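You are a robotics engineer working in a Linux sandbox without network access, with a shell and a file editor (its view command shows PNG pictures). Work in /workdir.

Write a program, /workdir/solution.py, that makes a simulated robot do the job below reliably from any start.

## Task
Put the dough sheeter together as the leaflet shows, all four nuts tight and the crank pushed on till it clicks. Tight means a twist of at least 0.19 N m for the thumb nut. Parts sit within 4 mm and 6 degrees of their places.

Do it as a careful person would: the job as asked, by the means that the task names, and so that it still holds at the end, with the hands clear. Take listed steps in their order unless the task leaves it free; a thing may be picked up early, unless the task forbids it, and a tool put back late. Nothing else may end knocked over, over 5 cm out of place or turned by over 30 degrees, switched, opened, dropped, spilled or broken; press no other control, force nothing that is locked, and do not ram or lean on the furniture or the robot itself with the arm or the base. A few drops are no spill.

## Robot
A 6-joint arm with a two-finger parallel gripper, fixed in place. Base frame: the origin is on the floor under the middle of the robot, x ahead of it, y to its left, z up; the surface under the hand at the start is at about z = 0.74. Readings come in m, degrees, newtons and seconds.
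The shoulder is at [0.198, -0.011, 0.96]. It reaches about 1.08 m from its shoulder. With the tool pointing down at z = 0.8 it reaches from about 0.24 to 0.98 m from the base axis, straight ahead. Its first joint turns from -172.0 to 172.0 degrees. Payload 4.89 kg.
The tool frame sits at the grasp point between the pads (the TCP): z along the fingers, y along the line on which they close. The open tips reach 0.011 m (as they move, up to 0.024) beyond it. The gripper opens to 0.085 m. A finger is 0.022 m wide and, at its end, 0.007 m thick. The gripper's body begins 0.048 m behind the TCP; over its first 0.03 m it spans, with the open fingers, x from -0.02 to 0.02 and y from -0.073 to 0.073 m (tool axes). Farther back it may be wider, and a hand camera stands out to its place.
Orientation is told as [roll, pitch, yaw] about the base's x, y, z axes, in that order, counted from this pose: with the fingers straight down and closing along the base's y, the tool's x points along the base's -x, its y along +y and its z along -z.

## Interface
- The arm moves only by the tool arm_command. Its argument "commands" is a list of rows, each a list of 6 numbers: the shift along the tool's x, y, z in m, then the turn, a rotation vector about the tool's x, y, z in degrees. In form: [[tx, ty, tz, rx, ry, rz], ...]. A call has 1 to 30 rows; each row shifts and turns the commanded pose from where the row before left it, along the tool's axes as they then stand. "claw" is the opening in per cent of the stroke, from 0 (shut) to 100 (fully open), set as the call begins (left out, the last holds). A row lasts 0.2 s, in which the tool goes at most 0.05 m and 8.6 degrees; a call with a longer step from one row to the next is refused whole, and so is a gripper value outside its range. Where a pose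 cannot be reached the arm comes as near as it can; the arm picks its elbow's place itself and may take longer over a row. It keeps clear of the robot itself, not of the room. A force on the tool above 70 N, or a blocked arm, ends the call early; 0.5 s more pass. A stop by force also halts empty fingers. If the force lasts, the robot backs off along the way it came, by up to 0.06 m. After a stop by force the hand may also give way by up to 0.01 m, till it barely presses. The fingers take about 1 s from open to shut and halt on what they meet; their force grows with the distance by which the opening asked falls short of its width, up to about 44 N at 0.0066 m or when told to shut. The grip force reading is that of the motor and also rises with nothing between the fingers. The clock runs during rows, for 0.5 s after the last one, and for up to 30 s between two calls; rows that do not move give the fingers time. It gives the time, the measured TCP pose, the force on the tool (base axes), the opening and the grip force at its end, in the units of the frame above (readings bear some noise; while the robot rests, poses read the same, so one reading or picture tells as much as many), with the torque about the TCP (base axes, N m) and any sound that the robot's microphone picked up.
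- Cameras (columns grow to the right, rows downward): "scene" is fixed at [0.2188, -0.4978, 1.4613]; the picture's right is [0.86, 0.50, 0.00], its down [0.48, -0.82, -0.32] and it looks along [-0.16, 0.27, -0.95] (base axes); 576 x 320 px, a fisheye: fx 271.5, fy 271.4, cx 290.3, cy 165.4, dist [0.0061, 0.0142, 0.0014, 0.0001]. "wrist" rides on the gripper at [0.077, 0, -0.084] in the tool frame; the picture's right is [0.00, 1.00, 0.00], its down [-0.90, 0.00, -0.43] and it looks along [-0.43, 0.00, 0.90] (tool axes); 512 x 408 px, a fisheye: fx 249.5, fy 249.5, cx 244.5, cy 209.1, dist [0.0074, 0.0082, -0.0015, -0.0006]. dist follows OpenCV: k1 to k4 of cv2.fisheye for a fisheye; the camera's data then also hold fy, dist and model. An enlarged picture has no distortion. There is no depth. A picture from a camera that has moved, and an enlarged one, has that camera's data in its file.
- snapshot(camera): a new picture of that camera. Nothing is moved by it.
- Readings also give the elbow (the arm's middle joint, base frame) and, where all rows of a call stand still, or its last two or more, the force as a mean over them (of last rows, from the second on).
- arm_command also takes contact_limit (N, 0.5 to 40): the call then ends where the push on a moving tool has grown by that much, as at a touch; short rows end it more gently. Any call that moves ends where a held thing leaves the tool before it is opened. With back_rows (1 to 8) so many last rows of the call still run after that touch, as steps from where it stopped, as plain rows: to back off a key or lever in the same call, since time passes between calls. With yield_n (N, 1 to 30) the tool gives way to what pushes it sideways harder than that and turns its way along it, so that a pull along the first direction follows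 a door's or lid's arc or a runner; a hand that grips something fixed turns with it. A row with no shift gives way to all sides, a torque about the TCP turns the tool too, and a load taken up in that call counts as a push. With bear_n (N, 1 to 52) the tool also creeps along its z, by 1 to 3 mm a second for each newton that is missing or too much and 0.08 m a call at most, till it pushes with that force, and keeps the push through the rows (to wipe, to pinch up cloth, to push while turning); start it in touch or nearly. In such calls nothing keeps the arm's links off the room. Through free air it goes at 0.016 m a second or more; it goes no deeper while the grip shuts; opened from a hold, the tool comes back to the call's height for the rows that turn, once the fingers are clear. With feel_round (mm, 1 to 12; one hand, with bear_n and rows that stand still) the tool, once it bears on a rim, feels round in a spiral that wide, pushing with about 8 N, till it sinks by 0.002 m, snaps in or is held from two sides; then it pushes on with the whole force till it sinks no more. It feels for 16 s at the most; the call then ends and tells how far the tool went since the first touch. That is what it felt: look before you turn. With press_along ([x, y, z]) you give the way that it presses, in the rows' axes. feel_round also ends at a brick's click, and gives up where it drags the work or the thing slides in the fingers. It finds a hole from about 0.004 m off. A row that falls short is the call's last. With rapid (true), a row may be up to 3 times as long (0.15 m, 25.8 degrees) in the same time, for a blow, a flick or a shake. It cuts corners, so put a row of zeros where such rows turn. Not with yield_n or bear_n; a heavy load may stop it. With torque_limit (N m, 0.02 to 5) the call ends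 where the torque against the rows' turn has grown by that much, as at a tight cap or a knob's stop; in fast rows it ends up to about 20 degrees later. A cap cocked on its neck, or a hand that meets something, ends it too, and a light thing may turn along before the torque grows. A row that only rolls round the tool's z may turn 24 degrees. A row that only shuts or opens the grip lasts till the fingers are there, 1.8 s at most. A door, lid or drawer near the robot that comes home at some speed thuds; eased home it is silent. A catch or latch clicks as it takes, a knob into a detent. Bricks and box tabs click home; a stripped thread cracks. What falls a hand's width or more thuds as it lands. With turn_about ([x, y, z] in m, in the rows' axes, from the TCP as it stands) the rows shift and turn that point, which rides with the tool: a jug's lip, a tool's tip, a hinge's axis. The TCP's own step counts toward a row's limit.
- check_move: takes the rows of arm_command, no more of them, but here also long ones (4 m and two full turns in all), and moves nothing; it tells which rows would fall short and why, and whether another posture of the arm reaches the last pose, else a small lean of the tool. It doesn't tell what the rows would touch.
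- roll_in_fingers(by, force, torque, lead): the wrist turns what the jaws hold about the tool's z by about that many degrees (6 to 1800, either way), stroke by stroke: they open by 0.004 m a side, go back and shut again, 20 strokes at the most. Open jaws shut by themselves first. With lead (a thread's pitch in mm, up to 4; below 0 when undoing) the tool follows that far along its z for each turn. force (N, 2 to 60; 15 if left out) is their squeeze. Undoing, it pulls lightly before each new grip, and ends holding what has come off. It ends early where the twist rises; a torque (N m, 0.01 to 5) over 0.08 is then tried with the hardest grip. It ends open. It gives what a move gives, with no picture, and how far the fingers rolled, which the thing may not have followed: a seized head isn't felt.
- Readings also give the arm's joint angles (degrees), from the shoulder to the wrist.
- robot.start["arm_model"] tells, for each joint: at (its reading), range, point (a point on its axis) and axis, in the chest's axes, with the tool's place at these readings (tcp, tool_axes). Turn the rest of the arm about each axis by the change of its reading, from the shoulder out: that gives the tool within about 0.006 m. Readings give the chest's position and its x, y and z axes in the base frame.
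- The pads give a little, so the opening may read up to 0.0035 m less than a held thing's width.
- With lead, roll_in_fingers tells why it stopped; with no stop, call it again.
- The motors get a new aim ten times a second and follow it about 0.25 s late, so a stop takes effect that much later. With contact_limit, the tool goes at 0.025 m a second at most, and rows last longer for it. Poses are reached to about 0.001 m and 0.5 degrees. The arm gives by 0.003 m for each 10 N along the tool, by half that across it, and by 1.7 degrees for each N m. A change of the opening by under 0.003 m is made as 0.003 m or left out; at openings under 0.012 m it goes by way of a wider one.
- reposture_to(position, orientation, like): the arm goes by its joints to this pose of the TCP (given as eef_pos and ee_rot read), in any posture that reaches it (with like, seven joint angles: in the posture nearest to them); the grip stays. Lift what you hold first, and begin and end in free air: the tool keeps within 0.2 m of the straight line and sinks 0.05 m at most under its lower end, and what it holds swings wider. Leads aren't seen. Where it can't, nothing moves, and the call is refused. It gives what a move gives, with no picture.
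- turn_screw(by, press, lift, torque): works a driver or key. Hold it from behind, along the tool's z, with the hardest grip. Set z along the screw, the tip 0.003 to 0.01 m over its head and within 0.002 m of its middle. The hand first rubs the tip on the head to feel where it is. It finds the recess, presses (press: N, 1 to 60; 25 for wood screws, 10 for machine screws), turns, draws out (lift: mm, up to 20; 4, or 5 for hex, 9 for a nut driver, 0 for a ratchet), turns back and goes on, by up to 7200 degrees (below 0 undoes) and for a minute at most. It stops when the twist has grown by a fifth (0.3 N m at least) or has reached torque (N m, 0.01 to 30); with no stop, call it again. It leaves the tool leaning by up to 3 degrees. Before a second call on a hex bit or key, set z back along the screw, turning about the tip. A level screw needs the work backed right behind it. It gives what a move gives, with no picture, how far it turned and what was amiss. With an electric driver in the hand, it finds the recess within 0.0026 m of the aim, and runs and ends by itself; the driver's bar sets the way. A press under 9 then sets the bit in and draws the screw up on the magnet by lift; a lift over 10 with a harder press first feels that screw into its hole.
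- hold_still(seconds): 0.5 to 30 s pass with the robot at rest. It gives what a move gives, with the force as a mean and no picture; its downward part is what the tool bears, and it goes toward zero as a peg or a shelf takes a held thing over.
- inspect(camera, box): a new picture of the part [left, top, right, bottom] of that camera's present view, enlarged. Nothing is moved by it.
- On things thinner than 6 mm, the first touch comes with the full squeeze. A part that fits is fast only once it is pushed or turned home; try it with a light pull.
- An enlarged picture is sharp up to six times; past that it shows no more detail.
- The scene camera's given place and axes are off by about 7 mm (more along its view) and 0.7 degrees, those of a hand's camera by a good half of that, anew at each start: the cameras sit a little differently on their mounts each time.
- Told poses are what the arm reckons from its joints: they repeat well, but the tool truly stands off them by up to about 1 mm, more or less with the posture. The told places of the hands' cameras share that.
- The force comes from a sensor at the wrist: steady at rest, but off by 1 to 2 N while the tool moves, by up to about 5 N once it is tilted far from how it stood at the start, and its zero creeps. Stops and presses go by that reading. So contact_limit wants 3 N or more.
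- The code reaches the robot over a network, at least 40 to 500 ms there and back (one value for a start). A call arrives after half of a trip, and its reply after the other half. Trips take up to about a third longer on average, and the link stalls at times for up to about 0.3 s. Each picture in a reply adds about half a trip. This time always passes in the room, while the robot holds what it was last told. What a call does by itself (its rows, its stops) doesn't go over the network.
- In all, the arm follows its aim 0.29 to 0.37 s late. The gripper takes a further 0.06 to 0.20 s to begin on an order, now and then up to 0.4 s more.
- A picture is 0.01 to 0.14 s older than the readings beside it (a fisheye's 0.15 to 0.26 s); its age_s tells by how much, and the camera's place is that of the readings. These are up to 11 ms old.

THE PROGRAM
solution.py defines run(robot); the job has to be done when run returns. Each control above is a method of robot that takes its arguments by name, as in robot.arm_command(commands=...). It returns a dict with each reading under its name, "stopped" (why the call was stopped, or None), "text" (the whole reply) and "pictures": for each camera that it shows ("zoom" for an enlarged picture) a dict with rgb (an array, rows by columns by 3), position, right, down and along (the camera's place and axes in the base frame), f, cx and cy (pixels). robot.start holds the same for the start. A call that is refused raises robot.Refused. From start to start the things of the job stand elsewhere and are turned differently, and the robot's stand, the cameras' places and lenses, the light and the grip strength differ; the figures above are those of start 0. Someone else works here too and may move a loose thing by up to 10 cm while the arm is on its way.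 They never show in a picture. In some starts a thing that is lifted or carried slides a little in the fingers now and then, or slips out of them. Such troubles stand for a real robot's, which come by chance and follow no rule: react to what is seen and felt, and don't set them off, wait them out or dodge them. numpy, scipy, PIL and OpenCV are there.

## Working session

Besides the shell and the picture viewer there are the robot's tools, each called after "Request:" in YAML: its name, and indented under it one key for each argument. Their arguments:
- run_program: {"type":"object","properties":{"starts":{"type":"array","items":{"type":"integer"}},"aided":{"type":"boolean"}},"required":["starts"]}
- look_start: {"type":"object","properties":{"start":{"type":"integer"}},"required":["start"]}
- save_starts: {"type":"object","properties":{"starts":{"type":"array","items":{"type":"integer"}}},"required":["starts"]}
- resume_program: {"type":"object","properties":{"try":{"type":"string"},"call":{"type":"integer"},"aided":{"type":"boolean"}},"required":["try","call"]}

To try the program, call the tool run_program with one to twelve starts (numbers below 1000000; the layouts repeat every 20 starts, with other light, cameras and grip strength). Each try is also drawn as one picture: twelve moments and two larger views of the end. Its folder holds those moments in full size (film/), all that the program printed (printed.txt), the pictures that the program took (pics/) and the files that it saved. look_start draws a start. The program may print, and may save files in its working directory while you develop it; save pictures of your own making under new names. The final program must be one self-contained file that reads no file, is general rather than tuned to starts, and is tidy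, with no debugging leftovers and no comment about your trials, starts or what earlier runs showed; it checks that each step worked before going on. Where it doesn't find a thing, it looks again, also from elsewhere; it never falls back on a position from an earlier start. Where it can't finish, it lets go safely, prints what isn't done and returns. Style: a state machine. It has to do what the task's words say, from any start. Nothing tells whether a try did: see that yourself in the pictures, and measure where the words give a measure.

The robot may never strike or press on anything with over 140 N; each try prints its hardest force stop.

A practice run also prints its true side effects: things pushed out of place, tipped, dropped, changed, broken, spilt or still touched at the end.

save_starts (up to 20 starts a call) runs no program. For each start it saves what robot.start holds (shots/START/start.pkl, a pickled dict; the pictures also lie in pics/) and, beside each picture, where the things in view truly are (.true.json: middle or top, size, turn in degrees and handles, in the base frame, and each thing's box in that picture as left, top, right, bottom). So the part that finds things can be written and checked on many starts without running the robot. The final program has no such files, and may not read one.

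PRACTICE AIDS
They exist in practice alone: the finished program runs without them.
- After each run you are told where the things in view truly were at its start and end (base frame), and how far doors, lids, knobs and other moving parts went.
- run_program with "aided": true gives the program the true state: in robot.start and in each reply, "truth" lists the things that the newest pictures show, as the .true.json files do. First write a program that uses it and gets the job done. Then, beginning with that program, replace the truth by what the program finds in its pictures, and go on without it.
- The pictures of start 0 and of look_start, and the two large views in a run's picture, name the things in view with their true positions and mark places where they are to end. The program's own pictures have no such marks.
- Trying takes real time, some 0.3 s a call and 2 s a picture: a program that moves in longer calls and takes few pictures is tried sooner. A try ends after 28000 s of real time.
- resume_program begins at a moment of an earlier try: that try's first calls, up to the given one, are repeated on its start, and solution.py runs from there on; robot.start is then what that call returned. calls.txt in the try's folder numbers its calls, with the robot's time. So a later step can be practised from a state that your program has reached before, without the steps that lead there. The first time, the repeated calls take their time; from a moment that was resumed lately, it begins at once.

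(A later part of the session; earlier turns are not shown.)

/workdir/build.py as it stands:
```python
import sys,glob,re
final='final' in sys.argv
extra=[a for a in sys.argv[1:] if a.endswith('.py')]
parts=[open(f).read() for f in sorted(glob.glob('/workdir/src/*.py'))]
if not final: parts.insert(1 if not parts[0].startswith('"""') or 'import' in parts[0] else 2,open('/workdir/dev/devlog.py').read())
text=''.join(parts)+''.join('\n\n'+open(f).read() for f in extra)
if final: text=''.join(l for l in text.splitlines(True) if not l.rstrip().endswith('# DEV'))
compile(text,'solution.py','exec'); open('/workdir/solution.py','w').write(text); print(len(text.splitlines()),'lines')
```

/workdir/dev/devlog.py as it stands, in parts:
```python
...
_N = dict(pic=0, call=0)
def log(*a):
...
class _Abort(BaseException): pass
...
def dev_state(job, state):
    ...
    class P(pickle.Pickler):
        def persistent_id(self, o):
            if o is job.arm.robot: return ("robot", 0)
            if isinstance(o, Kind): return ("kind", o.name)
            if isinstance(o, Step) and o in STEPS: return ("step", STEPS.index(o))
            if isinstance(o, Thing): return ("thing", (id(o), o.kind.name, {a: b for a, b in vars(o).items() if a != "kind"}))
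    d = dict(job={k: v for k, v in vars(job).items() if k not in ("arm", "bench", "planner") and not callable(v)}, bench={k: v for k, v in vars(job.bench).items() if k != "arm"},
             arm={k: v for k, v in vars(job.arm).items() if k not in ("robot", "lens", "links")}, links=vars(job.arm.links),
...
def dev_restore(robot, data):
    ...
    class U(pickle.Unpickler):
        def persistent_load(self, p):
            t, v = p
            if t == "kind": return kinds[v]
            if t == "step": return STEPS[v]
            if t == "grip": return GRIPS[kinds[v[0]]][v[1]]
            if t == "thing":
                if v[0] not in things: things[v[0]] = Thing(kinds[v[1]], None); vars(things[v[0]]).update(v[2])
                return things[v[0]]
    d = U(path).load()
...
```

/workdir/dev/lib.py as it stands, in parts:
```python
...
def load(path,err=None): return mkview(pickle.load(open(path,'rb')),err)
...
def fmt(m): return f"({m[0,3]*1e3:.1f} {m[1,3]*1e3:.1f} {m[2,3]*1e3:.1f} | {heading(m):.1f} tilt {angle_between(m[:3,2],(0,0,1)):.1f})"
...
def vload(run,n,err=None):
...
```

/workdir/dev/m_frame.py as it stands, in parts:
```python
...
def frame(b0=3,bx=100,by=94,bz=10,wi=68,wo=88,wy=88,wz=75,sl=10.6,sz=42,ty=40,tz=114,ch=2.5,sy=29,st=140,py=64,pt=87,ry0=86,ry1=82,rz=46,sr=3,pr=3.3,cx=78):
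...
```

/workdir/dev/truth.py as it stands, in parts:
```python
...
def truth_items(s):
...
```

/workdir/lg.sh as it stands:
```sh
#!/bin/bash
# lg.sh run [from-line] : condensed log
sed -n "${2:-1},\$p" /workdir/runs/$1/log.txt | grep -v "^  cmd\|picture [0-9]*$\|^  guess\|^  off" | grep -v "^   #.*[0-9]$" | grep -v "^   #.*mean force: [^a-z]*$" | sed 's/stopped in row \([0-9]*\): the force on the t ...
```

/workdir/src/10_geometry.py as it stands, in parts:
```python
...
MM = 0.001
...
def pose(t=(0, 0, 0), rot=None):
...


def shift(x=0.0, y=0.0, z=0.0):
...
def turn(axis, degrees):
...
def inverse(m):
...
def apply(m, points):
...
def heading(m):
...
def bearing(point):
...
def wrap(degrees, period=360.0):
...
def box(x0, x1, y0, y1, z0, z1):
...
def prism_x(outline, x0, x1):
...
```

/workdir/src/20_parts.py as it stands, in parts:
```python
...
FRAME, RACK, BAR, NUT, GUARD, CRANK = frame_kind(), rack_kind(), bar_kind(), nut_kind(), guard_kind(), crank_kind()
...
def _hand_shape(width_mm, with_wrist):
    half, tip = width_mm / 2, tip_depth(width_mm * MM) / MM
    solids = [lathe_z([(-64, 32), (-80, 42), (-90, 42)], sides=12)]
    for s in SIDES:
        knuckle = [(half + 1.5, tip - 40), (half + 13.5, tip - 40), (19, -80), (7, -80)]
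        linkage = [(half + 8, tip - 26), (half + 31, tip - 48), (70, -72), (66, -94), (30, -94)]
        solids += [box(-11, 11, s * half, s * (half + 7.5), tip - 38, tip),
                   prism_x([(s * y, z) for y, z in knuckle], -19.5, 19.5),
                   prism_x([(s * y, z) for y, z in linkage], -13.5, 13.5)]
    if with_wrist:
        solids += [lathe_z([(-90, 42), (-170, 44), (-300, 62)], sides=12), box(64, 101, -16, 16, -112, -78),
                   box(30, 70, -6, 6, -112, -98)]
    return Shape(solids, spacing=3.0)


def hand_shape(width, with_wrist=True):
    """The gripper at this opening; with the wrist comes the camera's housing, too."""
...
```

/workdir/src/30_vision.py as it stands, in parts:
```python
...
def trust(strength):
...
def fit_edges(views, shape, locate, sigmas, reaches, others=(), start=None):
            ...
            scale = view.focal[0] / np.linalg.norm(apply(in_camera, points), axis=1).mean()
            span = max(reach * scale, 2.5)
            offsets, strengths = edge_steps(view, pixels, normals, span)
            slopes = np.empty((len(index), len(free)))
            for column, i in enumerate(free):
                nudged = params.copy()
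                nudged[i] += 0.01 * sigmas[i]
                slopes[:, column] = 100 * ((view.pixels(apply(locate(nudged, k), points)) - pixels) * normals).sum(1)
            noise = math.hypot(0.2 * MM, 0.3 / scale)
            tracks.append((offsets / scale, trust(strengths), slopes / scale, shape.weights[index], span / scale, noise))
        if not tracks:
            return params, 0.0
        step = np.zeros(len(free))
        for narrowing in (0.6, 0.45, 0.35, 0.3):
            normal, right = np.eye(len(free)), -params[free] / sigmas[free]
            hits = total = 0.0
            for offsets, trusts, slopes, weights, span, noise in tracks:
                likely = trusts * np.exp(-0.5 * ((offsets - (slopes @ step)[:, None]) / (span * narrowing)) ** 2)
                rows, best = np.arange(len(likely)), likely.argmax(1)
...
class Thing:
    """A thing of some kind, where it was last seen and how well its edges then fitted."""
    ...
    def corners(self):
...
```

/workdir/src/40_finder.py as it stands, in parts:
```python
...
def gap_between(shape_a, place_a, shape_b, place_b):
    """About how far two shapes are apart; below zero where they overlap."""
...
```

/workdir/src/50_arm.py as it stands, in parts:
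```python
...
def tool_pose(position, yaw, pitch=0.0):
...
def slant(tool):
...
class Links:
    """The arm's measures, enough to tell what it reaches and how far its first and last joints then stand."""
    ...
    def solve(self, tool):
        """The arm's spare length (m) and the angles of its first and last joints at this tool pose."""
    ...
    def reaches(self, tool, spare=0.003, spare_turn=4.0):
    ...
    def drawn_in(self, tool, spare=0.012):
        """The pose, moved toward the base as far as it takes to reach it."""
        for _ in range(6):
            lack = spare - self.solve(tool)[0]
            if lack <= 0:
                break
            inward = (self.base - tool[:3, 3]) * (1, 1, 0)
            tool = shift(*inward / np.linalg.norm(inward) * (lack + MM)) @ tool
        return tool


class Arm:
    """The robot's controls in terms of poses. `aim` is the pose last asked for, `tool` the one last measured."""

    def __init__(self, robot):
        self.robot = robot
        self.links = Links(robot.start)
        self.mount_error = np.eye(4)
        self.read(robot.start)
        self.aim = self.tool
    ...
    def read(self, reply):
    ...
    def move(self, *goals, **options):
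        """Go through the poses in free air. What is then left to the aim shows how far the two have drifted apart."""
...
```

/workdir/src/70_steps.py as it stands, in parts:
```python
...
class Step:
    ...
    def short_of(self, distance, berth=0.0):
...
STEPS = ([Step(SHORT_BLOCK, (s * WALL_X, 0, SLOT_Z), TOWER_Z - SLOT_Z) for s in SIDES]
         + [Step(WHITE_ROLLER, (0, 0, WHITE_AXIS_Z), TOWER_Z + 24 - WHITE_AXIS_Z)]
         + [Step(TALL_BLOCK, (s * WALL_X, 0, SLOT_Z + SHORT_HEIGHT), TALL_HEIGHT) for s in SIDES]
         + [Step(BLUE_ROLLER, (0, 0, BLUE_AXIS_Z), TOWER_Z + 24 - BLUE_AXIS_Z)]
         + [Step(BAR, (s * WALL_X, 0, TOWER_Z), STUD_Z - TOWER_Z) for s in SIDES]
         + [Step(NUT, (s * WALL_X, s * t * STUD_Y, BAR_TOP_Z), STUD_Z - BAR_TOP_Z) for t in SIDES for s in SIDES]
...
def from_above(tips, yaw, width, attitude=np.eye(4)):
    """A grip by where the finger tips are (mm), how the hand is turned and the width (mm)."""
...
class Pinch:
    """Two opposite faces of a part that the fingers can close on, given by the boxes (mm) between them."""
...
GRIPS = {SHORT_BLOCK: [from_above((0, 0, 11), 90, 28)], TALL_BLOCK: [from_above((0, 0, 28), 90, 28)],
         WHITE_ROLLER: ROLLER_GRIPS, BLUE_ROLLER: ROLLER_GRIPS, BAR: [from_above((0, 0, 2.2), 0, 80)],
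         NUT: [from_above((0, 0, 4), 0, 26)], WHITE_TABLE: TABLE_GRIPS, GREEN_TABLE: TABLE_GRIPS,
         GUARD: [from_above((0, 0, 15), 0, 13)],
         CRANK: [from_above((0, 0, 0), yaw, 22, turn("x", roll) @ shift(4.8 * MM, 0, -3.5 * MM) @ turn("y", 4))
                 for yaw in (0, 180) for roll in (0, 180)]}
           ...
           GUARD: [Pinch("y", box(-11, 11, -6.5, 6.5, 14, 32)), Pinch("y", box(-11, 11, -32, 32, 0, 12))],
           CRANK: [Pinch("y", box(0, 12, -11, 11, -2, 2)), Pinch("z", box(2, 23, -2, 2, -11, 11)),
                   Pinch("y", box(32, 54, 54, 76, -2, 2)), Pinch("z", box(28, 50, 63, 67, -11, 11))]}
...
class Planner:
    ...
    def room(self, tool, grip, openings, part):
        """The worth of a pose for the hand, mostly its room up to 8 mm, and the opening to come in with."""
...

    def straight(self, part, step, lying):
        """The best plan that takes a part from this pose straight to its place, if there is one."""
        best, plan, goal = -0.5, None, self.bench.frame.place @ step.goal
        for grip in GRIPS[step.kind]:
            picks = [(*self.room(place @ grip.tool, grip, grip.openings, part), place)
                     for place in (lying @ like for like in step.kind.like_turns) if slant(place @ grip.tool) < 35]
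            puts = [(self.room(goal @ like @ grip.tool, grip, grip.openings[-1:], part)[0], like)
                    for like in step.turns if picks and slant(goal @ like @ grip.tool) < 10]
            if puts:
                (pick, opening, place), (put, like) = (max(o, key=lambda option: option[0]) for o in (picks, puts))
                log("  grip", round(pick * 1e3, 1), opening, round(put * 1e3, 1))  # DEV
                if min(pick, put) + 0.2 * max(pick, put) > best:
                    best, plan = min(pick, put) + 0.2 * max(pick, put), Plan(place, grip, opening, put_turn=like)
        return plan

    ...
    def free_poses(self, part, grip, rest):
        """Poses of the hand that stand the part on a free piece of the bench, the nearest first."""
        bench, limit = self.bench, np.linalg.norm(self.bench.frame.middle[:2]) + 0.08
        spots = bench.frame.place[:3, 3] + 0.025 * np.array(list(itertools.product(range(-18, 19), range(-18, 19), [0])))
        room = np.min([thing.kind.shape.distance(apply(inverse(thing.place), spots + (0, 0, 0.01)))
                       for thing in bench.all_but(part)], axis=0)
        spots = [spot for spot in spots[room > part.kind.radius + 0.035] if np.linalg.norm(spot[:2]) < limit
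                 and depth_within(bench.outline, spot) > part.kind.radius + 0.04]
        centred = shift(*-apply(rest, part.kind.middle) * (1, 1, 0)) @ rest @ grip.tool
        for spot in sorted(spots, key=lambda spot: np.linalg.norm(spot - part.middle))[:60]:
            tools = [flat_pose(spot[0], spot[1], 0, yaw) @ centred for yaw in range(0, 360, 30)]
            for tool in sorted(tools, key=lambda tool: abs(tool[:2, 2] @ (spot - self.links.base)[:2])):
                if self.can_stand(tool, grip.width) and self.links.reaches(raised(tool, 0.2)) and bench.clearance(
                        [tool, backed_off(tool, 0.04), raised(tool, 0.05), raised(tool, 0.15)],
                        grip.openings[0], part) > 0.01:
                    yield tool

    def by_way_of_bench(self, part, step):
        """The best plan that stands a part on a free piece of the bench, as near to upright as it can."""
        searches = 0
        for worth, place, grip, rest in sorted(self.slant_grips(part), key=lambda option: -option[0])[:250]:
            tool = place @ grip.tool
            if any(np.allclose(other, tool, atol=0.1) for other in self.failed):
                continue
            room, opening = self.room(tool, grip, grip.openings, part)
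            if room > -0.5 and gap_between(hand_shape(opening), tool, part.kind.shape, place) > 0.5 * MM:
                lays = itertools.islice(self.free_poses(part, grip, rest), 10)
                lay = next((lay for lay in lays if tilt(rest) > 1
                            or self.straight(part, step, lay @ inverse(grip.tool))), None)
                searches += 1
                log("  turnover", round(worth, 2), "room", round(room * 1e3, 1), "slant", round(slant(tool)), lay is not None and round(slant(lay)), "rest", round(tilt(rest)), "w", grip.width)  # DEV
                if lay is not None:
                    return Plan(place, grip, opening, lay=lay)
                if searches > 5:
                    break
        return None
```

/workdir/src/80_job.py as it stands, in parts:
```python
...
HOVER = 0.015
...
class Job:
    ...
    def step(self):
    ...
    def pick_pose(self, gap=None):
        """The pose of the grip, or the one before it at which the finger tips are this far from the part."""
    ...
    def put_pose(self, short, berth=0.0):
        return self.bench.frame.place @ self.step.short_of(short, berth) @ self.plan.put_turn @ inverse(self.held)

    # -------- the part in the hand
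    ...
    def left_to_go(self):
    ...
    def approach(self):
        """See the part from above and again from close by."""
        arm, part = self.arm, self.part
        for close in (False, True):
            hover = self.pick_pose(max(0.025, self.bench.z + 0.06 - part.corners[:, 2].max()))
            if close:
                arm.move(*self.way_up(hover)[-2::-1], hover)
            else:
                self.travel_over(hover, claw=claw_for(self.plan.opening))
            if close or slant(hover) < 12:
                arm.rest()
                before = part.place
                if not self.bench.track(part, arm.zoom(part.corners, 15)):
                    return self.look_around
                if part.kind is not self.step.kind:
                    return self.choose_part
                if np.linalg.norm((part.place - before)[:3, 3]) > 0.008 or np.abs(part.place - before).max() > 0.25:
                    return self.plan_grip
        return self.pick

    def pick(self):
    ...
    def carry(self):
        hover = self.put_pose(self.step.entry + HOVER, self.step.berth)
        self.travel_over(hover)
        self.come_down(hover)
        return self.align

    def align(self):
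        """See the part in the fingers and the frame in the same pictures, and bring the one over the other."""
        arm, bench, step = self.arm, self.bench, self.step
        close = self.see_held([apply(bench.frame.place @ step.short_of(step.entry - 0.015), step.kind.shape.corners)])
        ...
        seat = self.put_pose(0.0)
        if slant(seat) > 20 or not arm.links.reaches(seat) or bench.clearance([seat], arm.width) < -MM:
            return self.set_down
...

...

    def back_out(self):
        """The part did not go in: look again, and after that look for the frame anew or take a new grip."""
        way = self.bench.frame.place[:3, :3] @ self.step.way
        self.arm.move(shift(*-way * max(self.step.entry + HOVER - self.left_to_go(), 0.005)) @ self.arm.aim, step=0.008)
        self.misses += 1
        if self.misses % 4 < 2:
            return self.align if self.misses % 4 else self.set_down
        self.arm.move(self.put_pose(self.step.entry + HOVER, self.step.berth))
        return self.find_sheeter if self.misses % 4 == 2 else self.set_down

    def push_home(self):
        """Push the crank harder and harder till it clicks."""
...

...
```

View /workdir/pics/m.png

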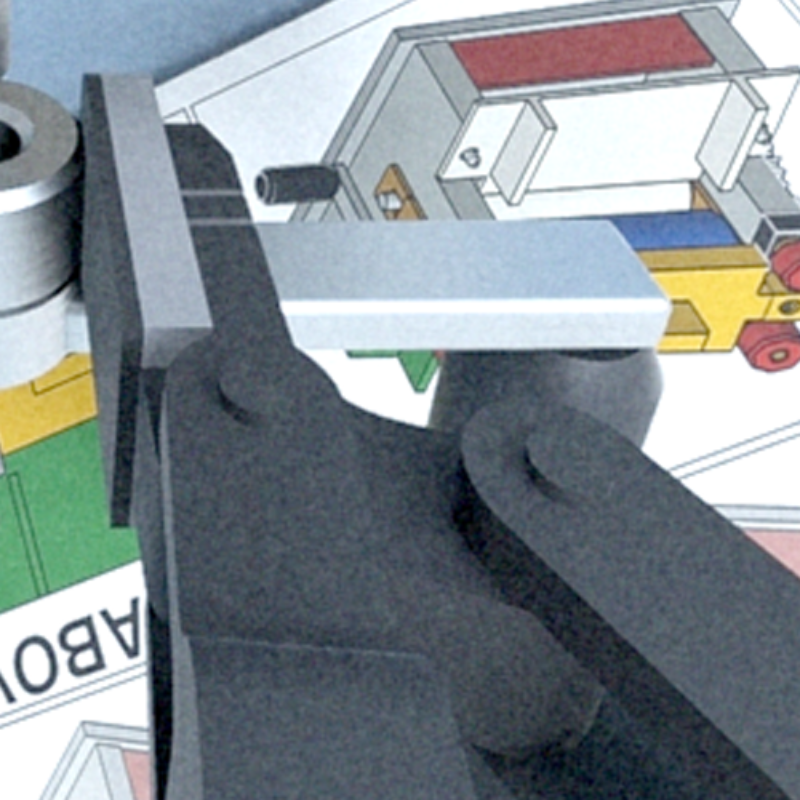

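```bash
cd /workdir && python3 - <<'EOF'
p='src/20_parts.py'; s=open(p).read()
s=s.replace("knuckle = [(half + 1.5, tip - 40), (half + 13.5, tip - 40), (19, -80), (7, -80)]",
"knuckle = [(half + 0.5, tip - 45), (half + 4, tip - 41), (half + 8, tip - 41), (half + 11.5, tip - 45),\n                   (19, -80), (7, -80)]")
s=s.replace("        solids += [box(-11, 11, s * half, s * (half + 7.5), tip - 38, tip),\n",
"        back = [(half + 7, tip - 8), (half + 9.5, tip - 9), (half + 11.5, tip - 16), (half + 11.5, tip - 45),\n                (half + 7, tip - 45)]\n        solids += [box(-11, 11, s * half, s * (half + 7.5), tip - 38, tip),\n                   prism_x([(s * y, z) for y, z in back], -7.5, 7.5),\n")
open(p,'w').write(s)
p='src/70_steps.py'; s=open(p).read()
s=s.replace("shift(4.8 * MM, 0, -3.5 * MM)","shift(4.8 * MM, 0, -4 * MM)")
s=s.replace('Pinch("y", box(0, 12, -11, 11, -2, 2))','Pinch("y", box(0, 9, -11, 11, -2, 2))')
open(p,'w').write(s)
EOF
cat > dev/t6.py <<'EOF'
exec(open('/workdir/dev/lib.py').read())
v=vload('019_start4',62); k=900/v.rgb.shape[1]
C=inverse(v.tool)@v.camera
def hit(px,x):
    p=(np.array(px)+.5)/k-.5; d=C[:3,:3]@np.r_[(p-v.centre)/v.focal,1]; t=(x-C[0,3])/d[0]; return (C[:3,3]+t*d)*1e3
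for px in ((325,278),(348,303),(385,418)): print(hit(px,.0075),hit(px,.006))
for n,st in enumerate(STEPS):
  things=[Thing(FRAME,np.eye(4))]+[Thing(s.kind,s.goal) for s in STEPS[:n]]
  for g in GRIPS[st.kind][:1]:
    for w in (g.width,g.openings[-1]+MM):
      tool=st.goal@g.tool
      print(st.kind.name,w,[(t.kind.name,round(1e3*gap_between(hand_shape(w),tool,*t.body),1)) for t in things if gap_between(hand_shape(w),tool,*t.body)<0.003])
EOF
python3 dev/t6.py | sed 's/np.float64//g'
```

```text
[ 7.5    21.5496 17.2615] [ 6.     22.0357 19.341 ]
[ 7.5    23.8773 10.9112] [ 6.     24.4166 12.8458]
[  7.5     23.7624 -11.4017] [ 6.     24.299  -9.9762]
short block 0.028 [('frame', (1.9))]
short block 0.035 [('frame', (1.9))]
short block 0.028 [('frame', (1.9))]
short block 0.035 [('frame', (1.9))]
white roller 0.044 []
white roller 0.051 []
tall block 0.028 []
tall block 0.035 []
tall block 0.028 []
tall block 0.035 []
blue roller 0.044 []
blue roller 0.051 []
clamp bar 0.08 [('frame', (2.2))]
clamp bar 0.08600000000000001 []
clamp bar 0.08 [('frame', (2.2))]
clamp bar 0.08600000000000001 []
thumb nut 0.026000000000000002 []
thumb nut 0.033 [('clamp bar', (2.1))]
thumb nut 0.026000000000000002 []
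thumb nut 0.033 [('clamp bar', (2.1))]
thumb nut 0.026000000000000002 []
thumb nut 0.033 [('clamp bar', (2.1))]
thumb nut 0.026000000000000002 []
thumb nut 0.033 [('clamp bar', (2.1))]
white dough table 0.006 []
white dough table 0.013000000000000001 []
green dough table 0.006 []
green dough table 0.013000000000000001 []
finger guard 0.013000000000000001 []
finger guard 0.020000000000000004 []
crank 0.022 [('tall block', (2.0)), ('thumb nut', (2.2)), ('thumb nut', (2.2))]
crank 0.028999999999999998 [('tall block', (2.0)), ('thumb nut', (1.0)), ('thumb nut', (1.0))]
```

```bash
cd /workdir && python3 - <<'EOF'
p='src/20_parts.py'; s=open(p).read()
s=s.replace("back = [(half + 7, tip - 8), (half + 9.5, tip - 9), (half + 11.5, tip - 16), (half + 11.5, tip - 45),\n","back = [(half + 7, tip - 5), (half + 10.5, tip - 5), (half + 13, tip - 12), (half + 13, tip - 45),\n")
open(p,'w').write(s)
p='src/70_steps.py'; s=open(p).read()
s=s.replace("def straight(self, part, step, lying):","def straight(self, part, step, lying, least_room=-0.5):")
s=s.replace("""            puts = [(self.room(goal""","""            picks = [pick for pick in picks if pick[0] > least_room]
            puts = [(self.room(goal""")
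s=s.replace("lay @ inverse(grip.tool))), None)","lay @ inverse(grip.tool), 5 * MM)), None)")
s=s.replace("""                    yield tool
""","""                    yield tool
""")
s=s.replace("itertools.islice(self.free_poses(part, grip, rest), 10)","itertools.islice(self.free_poses(part, grip, rest), 40)")
open(p,'w').write(s)
EOF
time python3 dev/t5.py 2 5 13 16 | sed 's/np.float64//g'
```

```text
2: 2 2 8 7 7 8 4 [clamp bar (409.9 -872.3 740.0 | 123.6 tilt 0.0) [('  turnover', (0.42), 'room', 7.9, 'slant', 10, 10, 'rest', 0, 'w', (0.08))] (387.5 -823.1 756.4 | 30.0 tilt 170.0) 0s] 4 6 4 6 4 4 8 [crank (484.1 -422.9 751.0 | -147.7 tilt 0.0) [('  turnover', (1.0), 'room', 7.7, 'slant', 0, False, 'rest', 0, 'w', (0.022)), ('  turnover', (1.0), 'room', 7.7, 'slant', 0, False, 'rest', 0, 'w', (0.022)), ('  turnover', (1.0), 'room', 7.7, 'slant', 0, False, 'rest', 0, 'w', (0.022)), ('  turnover', (1.0), 'room', 7.7, 'slant', 0, False, 'rest', 0, 'w', (0.022)), ('  turnover', (0.81), 'room', 7.7, 'slant', 10, False, 'rest', 0, 'w', (0.022)), ('  turnover', (0.81), 'room', 7.7, 'slant', 10, False, 'rest', 0, 'w', (0.022))] None 78s] 95s
5: [short block (580.8 -458.6 740.0 | -171.1 tilt 0.0) [('  turnover', (0.36), 'room', (0.6), 'slant', 10, 10, 'rest', 0, 'w', (0.0274))] (589.8 -442.9 772.6 | 60.0 tilt 170.0) 3s] 2 8 7 7 8 4 4 5 6 5 6 4 4 8 1 21s
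13: 2 2 8 [tall block (541.0 -260.4 740.0 | 21.5 tilt 0.0) [('  turnover', (-0.01), 'room', (-1.0), 'slant', 20, 20, 'rest', 0, 'w', (0.0274))] (578.4 -224.3 787.9 | -120.0 tilt 160.0) 29s] 7 8 4 4 5 6 5 6 4 4 8 1 52s
16: 2 2 8 7 7 8 4 4 5 6 5 6 4 4 8 1 9s
real	2m13.447s
user	4m13.080s
sys	0m1.290s
```

```bash
cd /workdir && cat > dev/t6.py <<'EOF'
exec(open('/workdir/dev/lib.py').read()); exec(open('/workdir/dev/truth.py').read())
st=STEPS[-1]
for s in range(20):
    L=Links(pickle.load(open(f'/workdir/shots/{s}/start.pkl','rb'))); F=[P for k,P in truth_items(s) if k is FRAME][0]
    o=f'{s} {fmt(F)} rel {wrap(heading(F)-bearing(F[:2,3]-L.base[:2])):.0f} '
    for lean in (4,0):
      for short in (0,.017,.029):
        g=from_above((0,0,0),0,22,shift(4.8*MM,0,-4*MM)@turn('y',lean))
        o+=f'{1e3*L.solve(F@st.short_of(short)@g.tool)[0]:.0f} '
      o+='| '
    o+=' others '+' '.join(f'{1e3*min(L.solve(F@x.short_of(x.entry+.015)@g.tool)[0] for g in GRIPS[x.kind]):.0f}' for x in STEPS[:-1])
    print(o)
EOF
python3 dev/t6.py | sed 's/np.float64//g'
```

```text
0 (435.0 -435.0 740.0 | -135.0 tilt 0.0) rel -86 312 307 303 | 317 313 310 |  others 322 311 322 315 304 322 319 309 287 330 341 277 398 251 307
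1 (442.0 -438.0 740.0 | -130.0 tilt 0.0) rel -81 296 290 285 | 303 297 293 |  others 321 299 316 315 292 316 319 296 287 318 341 265 386 241 301
2 (611.0 -574.0 740.0 | -46.0 tilt 0.0) rel 0 -8 -25 -36 | 12 -5 -17 |  others 183 31 115 178 27 115 181 29 177 26 177 26 55 56 97
3 (514.0 -413.0 740.0 | -128.0 tilt 0.0) rel -86 274 269 266 | 279 275 272 |  others 285 274 285 279 268 285 282 271 250 294 305 240 360 212 270
4 (498.0 -506.0 740.0 | -77.0 tilt 0.0) rel -28 130 114 103 | 148 133 122 |  others 296 163 237 289 158 237 293 161 274 168 302 145 219 154 218
5 (463.0 -546.0 740.0 | -139.0 tilt 0.0) rel -85 211 206 203 | 216 212 209 |  others 223 211 222 218 206 222 221 209 189 232 244 178 297 148 209
6 (415.0 -449.0 740.0 | -132.0 tilt 0.0) rel -80 303 296 292 | 310 304 300 |  others 331 306 325 324 300 325 328 304 296 325 350 272 393 249 309
7 (449.0 -462.0 740.0 | -134.0 tilt 0.0) rel -84 280 275 271 | 286 281 278 |  others 296 281 294 290 275 294 294 279 262 301 316 247 368 221 280
8 (612.0 -470.0 740.0 | -135.0 tilt 0.0) rel -95 185 184 182 | 187 186 185 |  others 166 178 176 161 173 176 164 177 133 200 188 145 252 103 165
9 (470.0 -470.0 740.0 | -135.0 tilt 0.0) rel -86 265 260 257 | 270 266 263 |  others 274 264 275 268 258 275 272 262 240 285 295 230 351 202 261
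10 (518.0 -399.0 740.0 | -135.0 tilt 0.0) rel -94 297 295 293 | 300 298 296 |  others 280 290 289 274 284 289 278 288 246 310 300 256 367 218 276
11 (469.0 -569.0 740.0 | -137.0 tilt 0.0) rel -83 184 178 175 | 189 185 181 |  others 205 186 201 200 181 201 203 184 171 207 227 153 273 124 188
12 (383.0 -435.0 740.0 | -135.0 tilt 0.0) rel -82 334 328 324 | 342 336 332 |  others 358 336 353 351 330 353 355 334 323 354 376 303 424 280 337
13 (474.0 -382.0 740.0 | -136.0 tilt 0.0) rel -93 338 335 333 | 341 339 337 |  others 323 331 332 316 324 332 320 329 288 350 342 296 410 262 317
14 (413.0 -465.0 740.0 | 55.0 tilt 0.0) rel 108 351 352 353 | 348 350 351 |  others 285 331 310 279 324 310 283 328 303 296 253 350 233 372 298
15 (638.0 -406.0 740.0 | 45.0 tilt 0.0) rel 80 173 168 163 | 179 174 170 |  others 203 177 196 198 172 196 201 175 225 145 169 198 117 264 183
16 (565.0 -405.0 740.0 | -145.0 tilt 0.0) rel -106 286 287 287 | 284 285 286 |  others 226 268 250 221 262 250 224 266 194 289 246 234 313 172 239
17 (588.0 -490.0 740.0 | -148.0 tilt 0.0) rel -105 213 214 215 | 211 212 213 |  others 157 197 179 152 192 179 156 195 125 218 178 163 243 100 170
18 (470.0 -563.0 740.0 | 144.0 tilt 0.0) rel -162 330 346 356 | 311 327 338 |  others 131 275 197 127 269 197 130 273 118 277 133 258 178 134 192
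19 (434.0 -428.0 740.0 | -133.0 tilt 0.0) rel -84 314 309 305 | 320 316 312 |  others 330 315 328 323 308 328 327 312 295 334 349 281 402 255 313
```

```bash
cd /workdir && python3 - <<'EOF'
p='src/50_arm.py'; s=open(p).read()
s=s.replace('''        return tool


class Arm:''','''        return tool

    def leaned_in(self, tool, spare=0.006):
        """The pose, leaned about the finger tips toward the base as far as it takes to reach it."""
        tips, lack = apply(tool, (0, 0, 0.02)), max(spare - self.solve(tool)[0], 0)
        axis = np.cross(tips - self.base, (0, 0, 1))
        lean = Rotation.from_rotvec(axis / np.linalg.norm(axis) * lack / self.hand).as_matrix()
        return pose(tips, lean) @ shift(*-tips) @ tool


class Arm:''')
open(p,'w').write(s)
p='src/70_steps.py'; s=open(p).read()
s=s.replace('''         CRANK: [from_above((0, 0, 0), yaw, 22, turn("x", roll) @ shift(4.8 * MM, 0, -4 * MM) @ turn("y", 4))
                 for yaw in (0, 180) for roll in (0, 180)]}''','''         CRANK: [from_above((0, 0, 0), yaw, 22, turn("x", roll) @ shift(x * MM, 0, z * MM) @ turn("y", lean))
                 for x, z, lean in ((4.8, -4, 4), (5.2, -3, 0)) for yaw in (0, 180) for roll in (0, 180)]}''')
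open(p,'w').write(s)
p='src/80_job.py'; s=open(p).read()
s=s.replace('''        return self.bench.frame.place @ self.step.short_of(short, berth) @ self.plan.put_turn @ inverse(self.held)
''','''        place = self.bench.frame.place @ self.step.short_of(short, berth) @ self.plan.put_turn
        return self.arm.links.leaned_in(place @ inverse(self.held))
''')
s=s.replace('''            hover = self.pick_pose(max(0.025, self.bench.z + 0.06 - part.corners[:, 2].max()))
''','''            gap = max(0.025, self.bench.z + 0.06 - part.corners[:, 2].max())
            hover = arm.links.drawn_in(self.pick_pose(gap), 0.003)
''')
s=s.replace("if slant(seat) > 20 or not arm.links.reaches(seat) or","if slant(seat) > 20 or not arm.links.reaches(seat, 0) or")
open(p,'w').write(s)
EOF
cat > dev/t6.py <<'EOF'
exec(open('/workdir/dev/lib.py').read()); exec(open('/workdir/dev/truth.py').read())
st=STEPS[-1]; s=2
L=Links(pickle.load(open(f'/workdir/shots/{s}/start.pkl','rb'))); F=[P for k,P in truth_items(s) if k is FRAME][0]
print(L.hand,L.knuckle,L.offset,[ (x,round(L.solve(tool_pose((x,0,.8),0))[0],3)) for x in (.97,.98,.99)])
for short in (0,.008,.017,.029):
    t=F@st.short_of(short)@GRIPS[CRANK][4].tool; u=L.leaned_in(t); print(short,L.solve(t)[0],L.solve(u)[0],slant(u))
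EOF
python3 dev/t6.py; python3 dev/t5.py 2 4 | sed 's/np.float64//g'
```

```text
0.24202556000000003 0.10000108455939774 0.1340209647243816 [(0.97, np.float64(0.013)), (0.98, np.float64(0.003)), (0.99, np.float64(-0.007))]
0 0.011607098308712538 0.011607098308712538 0.0
0.008 0.0036622056325985586 0.006352423032293775 0.5534363834198359
0.017 -0.005277305746731242 0.007645287123560052 2.6697263857847418
0.029 -0.017199038960716284 0.009208276260235126 5.492010931442962
2: 2 2 8 7 7 8 4 [clamp bar (409.9 -872.3 740.0 | 123.6 tilt 0.0) [('  turnover', (0.42), 'room', 7.9, 'slant', 10, 10, 'rest', 0, 'w', (0.08))] (387.5 -823.1 756.4 | 30.0 tilt 170.0) 0s] 4 6 4 6 4 4 8 0 16s
4: 2 - 8 7 7 8 4 4 4 6 4 6 4 4 8 1 18s
```

```bash
cd /workdir && python3 - <<'EOF'
p='src/80_job.py'; s=open(p).read()
old=s[s.index('    def back_out(self):'):s.index('    def push_home(self):')]
new='''    def back_out(self):
        """The part did not go in: draw it out and look again; if that has not helped, take a new grip."""
        way = self.bench.frame.place[:3, :3] @ self.step.way
        out = shift(*-way * max(self.step.entry + 0.005 - self.left_to_go(), 0.005)) @ self.arm.aim
        self.arm.move(self.arm.links.leaned_in(out), self.put_pose(self.step.entry + HOVER, self.step.berth), step=0.008)
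        self.misses += 1
        return self.align if self.misses % 3 else self.set_down

'''
s=s.replace(old,new)
open(p,'w').write(s)
EOF
python3 build.py && awk 'length>120' src/*.py | grep -v "# DEV"
```

```text
1908 lines
            tracks.append((offsets / scale, trust(strengths), slopes / scale, shape.weights[index], span / scale, noise))
        spots = bench.frame.place[:3, 3] + 0.025 * np.array(list(itertools.product(range(-18, 19), range(-18, 19), [0])))
        self.arm.move(self.arm.links.leaned_in(out), self.put_pose(self.step.entry + HOVER, self.step.berth), step=0.008)
```

Request:
run_program:
  starts: [0,2,5,13]

```text
start 0: the program crashed; ended at 51 s after 39 calls; force stops 0; side effects: none; picture: runs/020_start0/film.png
truly, at the start (base frame, m): sheeter frame middle [0.435, -0.435, 0.811], turned -135.0 degrees; short bearing block middle [0.428, -0.219, 0.752], turned -39.0 degrees; tall bearing block middle [0.493, -0.039, 0.763], turned -130.0 degrees; clamp bar middle [0.74, -0.402, 0.751], turned 49.0 degrees; short bearing block middle [0.24, -0.409, 0.752], turned -55.0 degrees; tall bearing block middle [0.291, -0.813, 0.763], turned 27.0 degrees; clamp bar middle [0.375, -0.247, 0.751], turned 63.0 degrees; white roller middle [0.59, -0.154, 0.771], turned -49.0 degrees; blue roller middle [0.53, -0.095, 0.771], turned -49.0 degrees; green dough table middle [0.671, -0.22, 0.753], turned 39.0 degrees; white dough table middle [0.278, -0.607, 0.753], turned -141.0 degrees; finger guard middle [0.072, -0.566, 0.756], turned 55.0 degrees; thumb nut middle [0.581, -0.326, 0.749], turned -2.0 degrees; thumb nut middle [0.693, -0.34, 0.749], turned -17.0 degrees; thumb nut middle [0.518, -0.555, 0.749], turned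 -140.0 degrees; thumb nut middle [0.263, -0.471, 0.749], turned 44.0 degrees
truly, at the end (base frame, m): sheeter frame middle [0.435, -0.435, 0.811], turned -135.0 degrees; short bearing block middle [0.428, -0.219, 0.752], turned -39.0 degrees; tall bearing block middle [0.493, -0.039, 0.763], turned -130.0 degrees; clamp bar middle [0.74, -0.402, 0.751], turned 49.0 degrees; short bearing block middle [0.24, -0.409, 0.752], turned -55.0 degrees; tall bearing block middle [0.291, -0.813, 0.763], turned 27.0 degrees; clamp bar middle [0.375, -0.247, 0.751], turned 63.0 degrees; white roller middle [0.59, -0.154, 0.771], turned -49.0 degrees; blue roller middle [0.53, -0.095, 0.771], turned -49.0 degrees; green dough table middle [0.671, -0.22, 0.753], turned 39.0 degrees; white dough table middle [0.278, -0.607, 0.753], turned -141.0 degrees; finger guard middle [0.072, -0.566, 0.756], turned 55.0 degrees; thumb nut middle [0.581, -0.326, 0.749], turned -2.0 degrees; thumb nut middle [0.518, -0.555, 0.749], turned -140.0 degrees; thumb nut middle [0.263, -0.471, 0.749], turned 44.0 degrees; sheeter crank middle [0.301, -0.292, 0.751], turned -36.0 degrees
Traceback (most recent call last):
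  File "solution.py", line 1908, in run
    Job(robot).run()
    ~~~~~~~~~~~~~~^^
  File "solution.py", line 1557, in run
    dev_state(self, state)  # DEV
    ~~~~~~~~~^^^^^^^^^^^^^
  File "solution.py", line 214, in dev_state
    P(open(f"state{_N['call'] - 1:04d}.pkl", "wb")).dump(d)
    ~~~~~~~~~~~~~~~~~~~~~~~~~~~~~~~~~~~~~~~~~~~~~~~~~~~~^^^
_pickle.PicklingError: Can't pickle <class '<run_path>.Plan'>: import of module '<run_path>' failed

start 2: the program crashed; ended at 48 s after 39 calls; force stops 0; side effects: none; picture: runs/020_start2/film.png
truly, at the start (base frame, m): sheeter frame middle [0.611, -0.574, 0.811], turned -46.0 degrees; short bearing block middle [0.573, -0.329, 0.752], turned -116.0 degrees; tall bearing block middle [0.642, -0.401, 0.763], turned -152.0 degrees; clamp bar middle [0.704, -0.465, 0.751], turned -139.0 degrees; short bearing block middle [0.227, -0.53, 0.752], turned 161.0 degrees; tall bearing block middle [0.396, -0.511, 0.763], turned -10.0 degrees; clamp bar middle [0.412, -0.881, 0.751], turned -56.0 degrees; white roller middle [0.735, -0.186, 0.771], turned -40.0 degrees; blue roller middle [0.667, -0.136, 0.771], turned -40.0 degrees; green dough table middle [0.841, -0.258, 0.753], turned 49.0 degrees; white dough table middle [0.296, -0.733, 0.753], turned 53.0 degrees; finger guard middle [0.13, -0.708, 0.756], turned 55.0 degrees; thumb nut middle [0.418, -0.4, 0.749], turned -139.0 degrees; thumb nut middle [0.738, -0.407, 0.749], turned -155.0 degrees; thumb nut middle [0.341, -0.42, 0.749], turned -66.0 degrees; thumb nut middle [0.39, -0.6, 0.749], turned 14.0 degrees
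truly, at the end (base frame, m): sheeter frame middle [0.611, -0.574, 0.811], turned -46.0 degrees; short bearing block middle [0.573, -0.329, 0.752], turned -116.0 degrees; tall bearing block middle [0.642, -0.401, 0.763], turned -152.0 degrees; clamp bar middle [0.704, -0.465, 0.751], turned -139.0 degrees; short bearing block middle [0.227, -0.53, 0.752], turned 161.0 degrees; tall bearing block middle [0.396, -0.511, 0.763], turned -10.0 degrees; clamp bar middle [0.412, -0.881, 0.751], turned -56.0 degrees; white roller middle [0.735, -0.186, 0.771], turned -40.0 degrees; blue roller middle [0.667, -0.136, 0.771], turned -40.0 degrees; green dough table middle [0.841, -0.258, 0.753], turned 49.0 degrees; white dough table middle [0.296, -0.733, 0.753], turned 53.0 degrees; finger guard middle [0.13, -0.708, 0.756], turned 55.0 degrees; thumb nut middle [0.418, -0.4, 0.749], turned -139.0 degrees; thumb nut middle [0.738, -0.407, 0.749], turned -155.0 degrees; thumb nut middle [0.341, -0.42, 0.749], turned -66.0 degrees; thumb nut middle [0.39, -0.6, 0.749], turned 14.0 degrees
Traceback (most recent call last):
  File "solution.py", line 1908, in run
    Job(robot).run()
    ~~~~~~~~~~~~~~^^
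  File "solution.py", line 1557, in run
    dev_state(self, state)  # DEV
    ~~~~~~~~~^^^^^^^^^^^^^
  File "solution.py", line 214, in dev_state
    P(open(f"state{_N['call'] - 1:04d}.pkl", "wb")).dump(d)
    ~~~~~~~~~~~~~~~~~~~~~~~~~~~~~~~~~~~~~~~~~~~~~~~~~~~~^^^
_pickle.PicklingError: Can't pickle <class '<run_path>.Plan'>: import of module '<run_path>' failed

start 5: the program crashed; ended at 50 s after 39 calls; force stops 0; side effects: none; picture: runs/020_start5/film.png
truly, at the start (base frame, m): sheeter frame middle [0.463, -0.546, 0.811], turned -139.0 degrees; short bearing block middle [0.579, -0.454, 0.752], turned 9.0 degrees; tall bearing block middle [0.638, -0.52, 0.763], turned 104.0 degrees; clamp bar middle [0.413, -0.324, 0.751], turned 18.0 degrees; short bearing block middle [0.273, -0.521, 0.752], turned 87.0 degrees; tall bearing block middle [0.275, -0.655, 0.763], turned -72.0 degrees; clamp bar middle [0.396, -0.68, 0.751], turned -129.0 degrees; white roller middle [0.684, -0.193, 0.771], turned -31.0 degrees; blue roller middle [0.609, -0.156, 0.771], turned -31.0 degrees; green dough table middle [0.803, -0.28, 0.753], turned 62.0 degrees; white dough table middle [0.249, -0.855, 0.753], turned 66.0 degrees; finger guard middle [0.157, -0.649, 0.756], turned 38.0 degrees; thumb nut middle [0.567, -0.35, 0.749], turned 121.0 degrees; thumb nut middle [0.504, -0.28, 0.749], turned -92.0 degrees; thumb nut middle [0.489, -0.734, 0.749], turned -70.0 degrees; thumb nut middle [0.294, -0.714, 0.749], turned -8.0 degrees
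truly, at the end (base frame, m): sheeter frame middle [0.463, -0.546, 0.811], turned -139.0 degrees; short bearing block middle [0.579, -0.454, 0.752], turned 9.0 degrees; tall bearing block middle [0.638, -0.52, 0.763], turned 104.0 degrees; clamp bar middle [0.413, -0.324, 0.751], turned 18.0 degrees; short bearing block middle [0.273, -0.521, 0.752], turned 87.0 degrees; tall bearing block middle [0.275, -0.655, 0.763], turned -72.0 degrees; clamp bar middle [0.396, -0.68, 0.751], turned -129.0 degrees; white roller middle [0.684, -0.193, 0.771], turned -31.0 degrees; blue roller middle [0.609, -0.156, 0.771], turned -31.0 degrees; green dough table middle [0.803, -0.28, 0.753], turned 62.0 degrees; white dough table middle [0.249, -0.855, 0.753], turned 66.0 degrees; finger guard middle [0.157, -0.649, 0.756], turned 38.0 degrees; thumb nut middle [0.567, -0.35, 0.749], turned 121.0 degrees; thumb nut middle [0.504, -0.28, 0.749], turned -92.0 degrees; thumb nut middle [0.489, -0.734, 0.749], turned -70.0 degrees; thumb nut middle [0.294, -0.714, 0.749], turned -8.0 degrees
Traceback (most recent call last):
  File "solution.py", line 1908, in run
    Job(robot).run()
    ~~~~~~~~~~~~~~^^
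  File "solution.py", line 1557, in run
    dev_state(self, state)  # DEV
    ~~~~~~~~~^^^^^^^^^^^^^
  File "solution.py", line 214, in dev_state
    P(open(f"state{_N['call'] - 1:04d}.pkl", "wb")).dump(d)
    ~~~~~~~~~~~~~~~~~~~~~~~~~~~~~~~~~~~~~~~~~~~~~~~~~~~~^^^
_pickle.PicklingError: Can't pickle <class '<run_path>.Plan'>: import of module '<run_path>' failed

start 13: the program crashed; ended at 61 s after 39 calls; force stops 0; side effects: none; picture: runs/020_start13/film.png
truly, at the start (base frame, m): sheeter frame middle [0.474, -0.382, 0.811], turned -136.0 degrees; short bearing block middle [0.323, -0.295, 0.752], turned 111.0 degrees; tall bearing block middle [0.546, -0.254, 0.763], turned 19.0 degrees; clamp bar middle [0.648, -0.428, 0.751], turned -179.0 degrees; short bearing block middle [0.275, -0.359, 0.752], turned -110.0 degrees; tall bearing block middle [0.545, -0.511, 0.763], turned -114.0 degrees; clamp bar middle [0.449, -0.634, 0.751], turned 142.0 degrees; white roller middle [0.705, -0.029, 0.771], turned -28.0 degrees; blue roller middle [0.627, 0.003, 0.771], turned -28.0 degrees; green dough table middle [0.824, -0.177, 0.753], turned -134.0 degrees; white dough table middle [0.226, -0.551, 0.753], turned 44.0 degrees; finger guard middle [0.171, -0.442, 0.756], turned -127.0 degrees; thumb nut middle [0.472, -0.19, 0.749], turned -65.0 degrees; thumb nut middle [0.678, -0.303, 0.749], turned -142.0 degrees; thumb nut middle [0.312, -0.45, 0.749], turned 70.0 degrees; thumb nut middle [0.342, -0.591, 0.749], turned 180.0 degrees
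truly, at the end (base frame, m): sheeter frame middle [0.474, -0.382, 0.811], turned -136.0 degrees; short bearing block middle [0.323, -0.295, 0.752], turned 111.0 degrees; tall bearing block middle [0.546, -0.254, 0.763], turned 19.0 degrees; clamp bar middle [0.648, -0.428, 0.751], turned -179.0 degrees; short bearing block middle [0.275, -0.359, 0.752], turned -110.0 degrees; tall bearing block middle [0.545, -0.511, 0.763], turned -114.0 degrees; clamp bar middle [0.449, -0.634, 0.751], turned 142.0 degrees; white roller middle [0.705, -0.029, 0.771], turned -28.0 degrees; blue roller middle [0.627, 0.003, 0.771], turned -28.0 degrees; green dough table middle [0.824, -0.177, 0.753], turned -134.0 degrees; white dough table middle [0.226, -0.551, 0.753], turned 44.0 degrees; finger guard middle [0.171, -0.442, 0.756], turned -127.0 degrees; thumb nut middle [0.472, -0.19, 0.749], turned -65.0 degrees; thumb nut middle [0.678, -0.303, 0.749], turned -142.0 degrees; thumb nut middle [0.312, -0.45, 0.749], turned 70.0 degrees; thumb nut middle [0.342, -0.591, 0.749], turned 180.0 degrees
Traceback (most recent call last):
  File "solution.py", line 1908, in run
    Job(robot).run()
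    ~~~~~~~~~~~~~~^^
  File "solution.py", line 1557, in run
    dev_state(self, state)  # DEV
    ~~~~~~~~~^^^^^^^^^^^^^
  File "solution.py", line 214, in dev_state
    P(open(f"state{_N['call'] - 1:04d}.pkl", "wb")).dump(d)
    ~~~~~~~~~~~~~~~~~~~~~~~~~~~~~~~~~~~~~~~~~~~~~~~~~~~~^^^
_pickle.PicklingError: Can't pickle <class '<run_path>.Plan'>: import of module '<run_path>' failed
```

```bash
cd /workdir && python3 - <<'EOF'
p='dev/devlog.py'; s=open(p).read()
s=s.replace('''            if isinstance(o, Thing): return ("thing", (id(o), o.kind.name, {a: b for a, b in vars(o).items() if a != "kind"}))
''','''            if isinstance(o, (Thing, Plan, Grip)): return ("obj", (id(o), type(o).__name__, dict(vars(o))))
''')
s=s.replace('''            if t == "grip": return GRIPS[kinds[v[0]]][v[1]]
            if t == "thing":
                if v[0] not in things: things[v[0]] = Thing(kinds[v[1]], None); vars(things[v[0]]).update(v[2])
''','''            if t == "obj":
                if v[0] not in things: c = globals()[v[1]]; things[v[0]] = c.__new__(c); vars(things[v[0]]).update(v[2])
''')
s=s.replace('''    P(open(f"state{_N['call'] - 1:04d}.pkl", "wb")).dump(d)''','''    try: P(open(f"state{_N['call'] - 1:04d}.pkl", "wb")).dump(d)
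    except Exception as e: log("no state", e)''')
s=s.replace("if isinstance(o, Kind): return","if isinstance(o, Kind) and o.name in kinds: return")
open(p,'w').write(s)
p='src/30_vision.py'; s=open(p).read()
s=s.replace('''            noise = math.hypot(0.2 * MM, 0.3 / scale)
            tracks.append((offsets / scale, trust(strengths), slopes / scale, shape.weights[index], span / scale, noise))
''','''            tracks.append((offsets / scale, trust(strengths), slopes / scale, shape.weights[index], span / scale,
                           math.hypot(0.2 * MM, 0.3 / scale)))
''')
open(p,'w').write(s)
p='src/70_steps.py'; s=open(p).read()
s=s.replace('''        spots = bench.frame.place[:3, 3] + 0.025 * np.array(list(itertools.product(range(-18, 19), range(-18, 19), [0])))
''','''        grid = np.array(list(itertools.product(range(-18, 19), range(-18, 19), [0])))
        spots = bench.frame.place[:3, 3] + 0.025 * grid
''')
open(p,'w').write(s)
p='src/80_job.py'; s=open(p).read()
s=s.replace('''        self.arm.move(self.arm.links.leaned_in(out), self.put_pose(self.step.entry + HOVER, self.step.berth), step=0.008)
''','''        hover = self.put_pose(self.step.entry + HOVER, self.step.berth)
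        self.arm.move(self.arm.links.leaned_in(out), hover, step=0.008)
''')
open(p,'w').write(s)
EOF
python3 build.py; ./lg.sh 020_start0 1 160 | tail -32
cat > dev/undefined.py <<'EOF'
"""poor man's pyflakes: unknown global names and unknown attributes of self"""
import ast,builtins,sys,symtable
src=open('/workdir/solution.py').read(); tree=ast.parse(src); top=symtable.symtable(src,'s','exec')
known={s.get_name() for s in top.get_symbols() if s.is_assigned() or s.is_imported() or s.is_namespace()}|set(dir(builtins))
used=set()
def walk(t):
    for s in t.get_symbols():
        if s.is_referenced() and (s.is_global() or t is top):
            used.add(s.get_name())
            if s.get_name() not in known: print('unknown',s.get_name(),'in',t.get_name())
        if t.get_type()=='function' and s.is_local() and not s.is_referenced() and not s.get_name().startswith(('_','.')) and s.get_name()!='self' and not any(s.get_name() in [x.get_name() for x in c.get_symbols()] for c in t.get_children()): print('unused local',s.get_name(),'in',t.get_name())
    for c in t.get_children(): walk(c)
walk(top); print('unused globals',known-used-set(dir(builtins)))
defs={n.name for n in ast.walk(tree) if isinstance(n,ast.FunctionDef)}|{n.attr for n in ast.walk(tree) if isinstance(n,ast.Attribute) and isinstance(n.ctx,ast.Store)}
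loads={n.attr for n in ast.walk(tree) if isinstance(n,ast.Attribute) and isinstance(n.ctx,ast.Load)}
own={n.attr for n in ast.walk(tree) if isinstance(n,ast.Attribute) and isinstance(n.ctx,ast.Load) and ast.unparse(n.value).split('.')[-1] in 'self arm bench links step part plan planner kind grip thing view'.split()}
print('unknown attrs',own-defs); print('unused attrs',defs-loads-used)
EOF
python3 dev/undefined.py
```

```text
1910 lines
== get_bearings short block call 0
calibrated 0.72 [ 0.62 -2.51  5.26 -0.12 -0.08 -0.33] (435.0 -435.8 739.6 | -135.0 tilt 0.0)
stock 
  leaflet 0.85 (575.7 -605.7 739.6 | -134.1 tilt 0.0) 
  roller rest 0.81 (559.8 -126.1 739.6 | -138.8 tilt 0.0) 
  blue roller 0.85 (531.6 -93.9 770.6 | -139.2 tilt 0.0) 
  white roller 0.85 (586.6 -157.4 770.6 | -139.0 tilt 0.0) 
  finger guard 0.78 (71.7 -567.0 739.6 | 54.4 tilt 0.0) 
  green dough table 0.88 (667.9 -217.9 739.6 | 39.5 tilt 0.0) 
  white dough table 0.84 (280.1 -611.4 739.6 | -140.8 tilt 0.0) 
  crank 0.65 (294.7 -243.9 750.6 | -125.3 tilt 0.0) 
  clamp bar 0.86 (739.4 -403.1 739.6 | 49.0 tilt 0.0) 
  clamp bar 0.84 (375.2 -247.8 739.6 | 63.2 tilt 0.0) 
  short block 0.74 (239.4 -410.4 739.6 | 125.3 tilt 0.0) 
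  short block 0.72 (427.3 -221.2 739.6 | 140.1 tilt 0.0) 
  tall block 0.64 (289.6 -814.4 739.6 | 28.7 tilt 0.0) 
  short block 0.64 (492.2 -35.3 739.6 | 51.3 tilt 0.0) 
  thumb nut 0.82 (580.8 -326.7 739.6 | 0.0 tilt 0.0) 
  thumb nut 0.74 (517.4 -556.2 739.6 | 0.0 tilt 0.0) 
  thumb nut 0.79 (262.4 -471.8 739.6 | 0.0 tilt 0.0) 
  thumb nut 0.71 (692.3 -341.4 739.6 | 0.0 tilt 0.0)
== choose_part short block call 39
== plan_grip short block call 39
  grip 7.8 0.046 1.9
== approach short block call 39
unused local y0 in box
unused local y1 in box
unused local z0 in box
unused local z1 in box
unused local outline in prism_x
unused local x in lathe_z
unused local y in lathe_z
unused local sides in lathe_z
unused local up in __init__
unused local points in distance
unused local colours in solids_of
unused local colour in paint
unused local k in lambda
unused local hue in __init__
unused local bench in __init__
unused local guess in find_leaflet
unused local centre in _scores
unused local grid in _peaks
unused local thing in near
unused local guess in settle
unused local grids in spots
unused local sigmas in identify
unused local reaches in identify
unused local others in worth
unused local thing in all_but
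unused local point in around
unused local reach in around
unused local but in clearance
unused local hand in clearance
unused local height in poses_round
unused local middle in poses_round
unused local tool in hold
unused local part in straight
unused local least_room in straight
unused local goal in straight
unused local limit in free_poses
unused local centred in free_poses
unused local goal in turning_pose
unused globals {'dev_restore', 'run'}
unknown attrs {'astype'}
unused attrs {'dev_restore', 'ends', 'fit', 'worth', 'share', 'misfits', 'persistent_id', 'persistent_load'}
```

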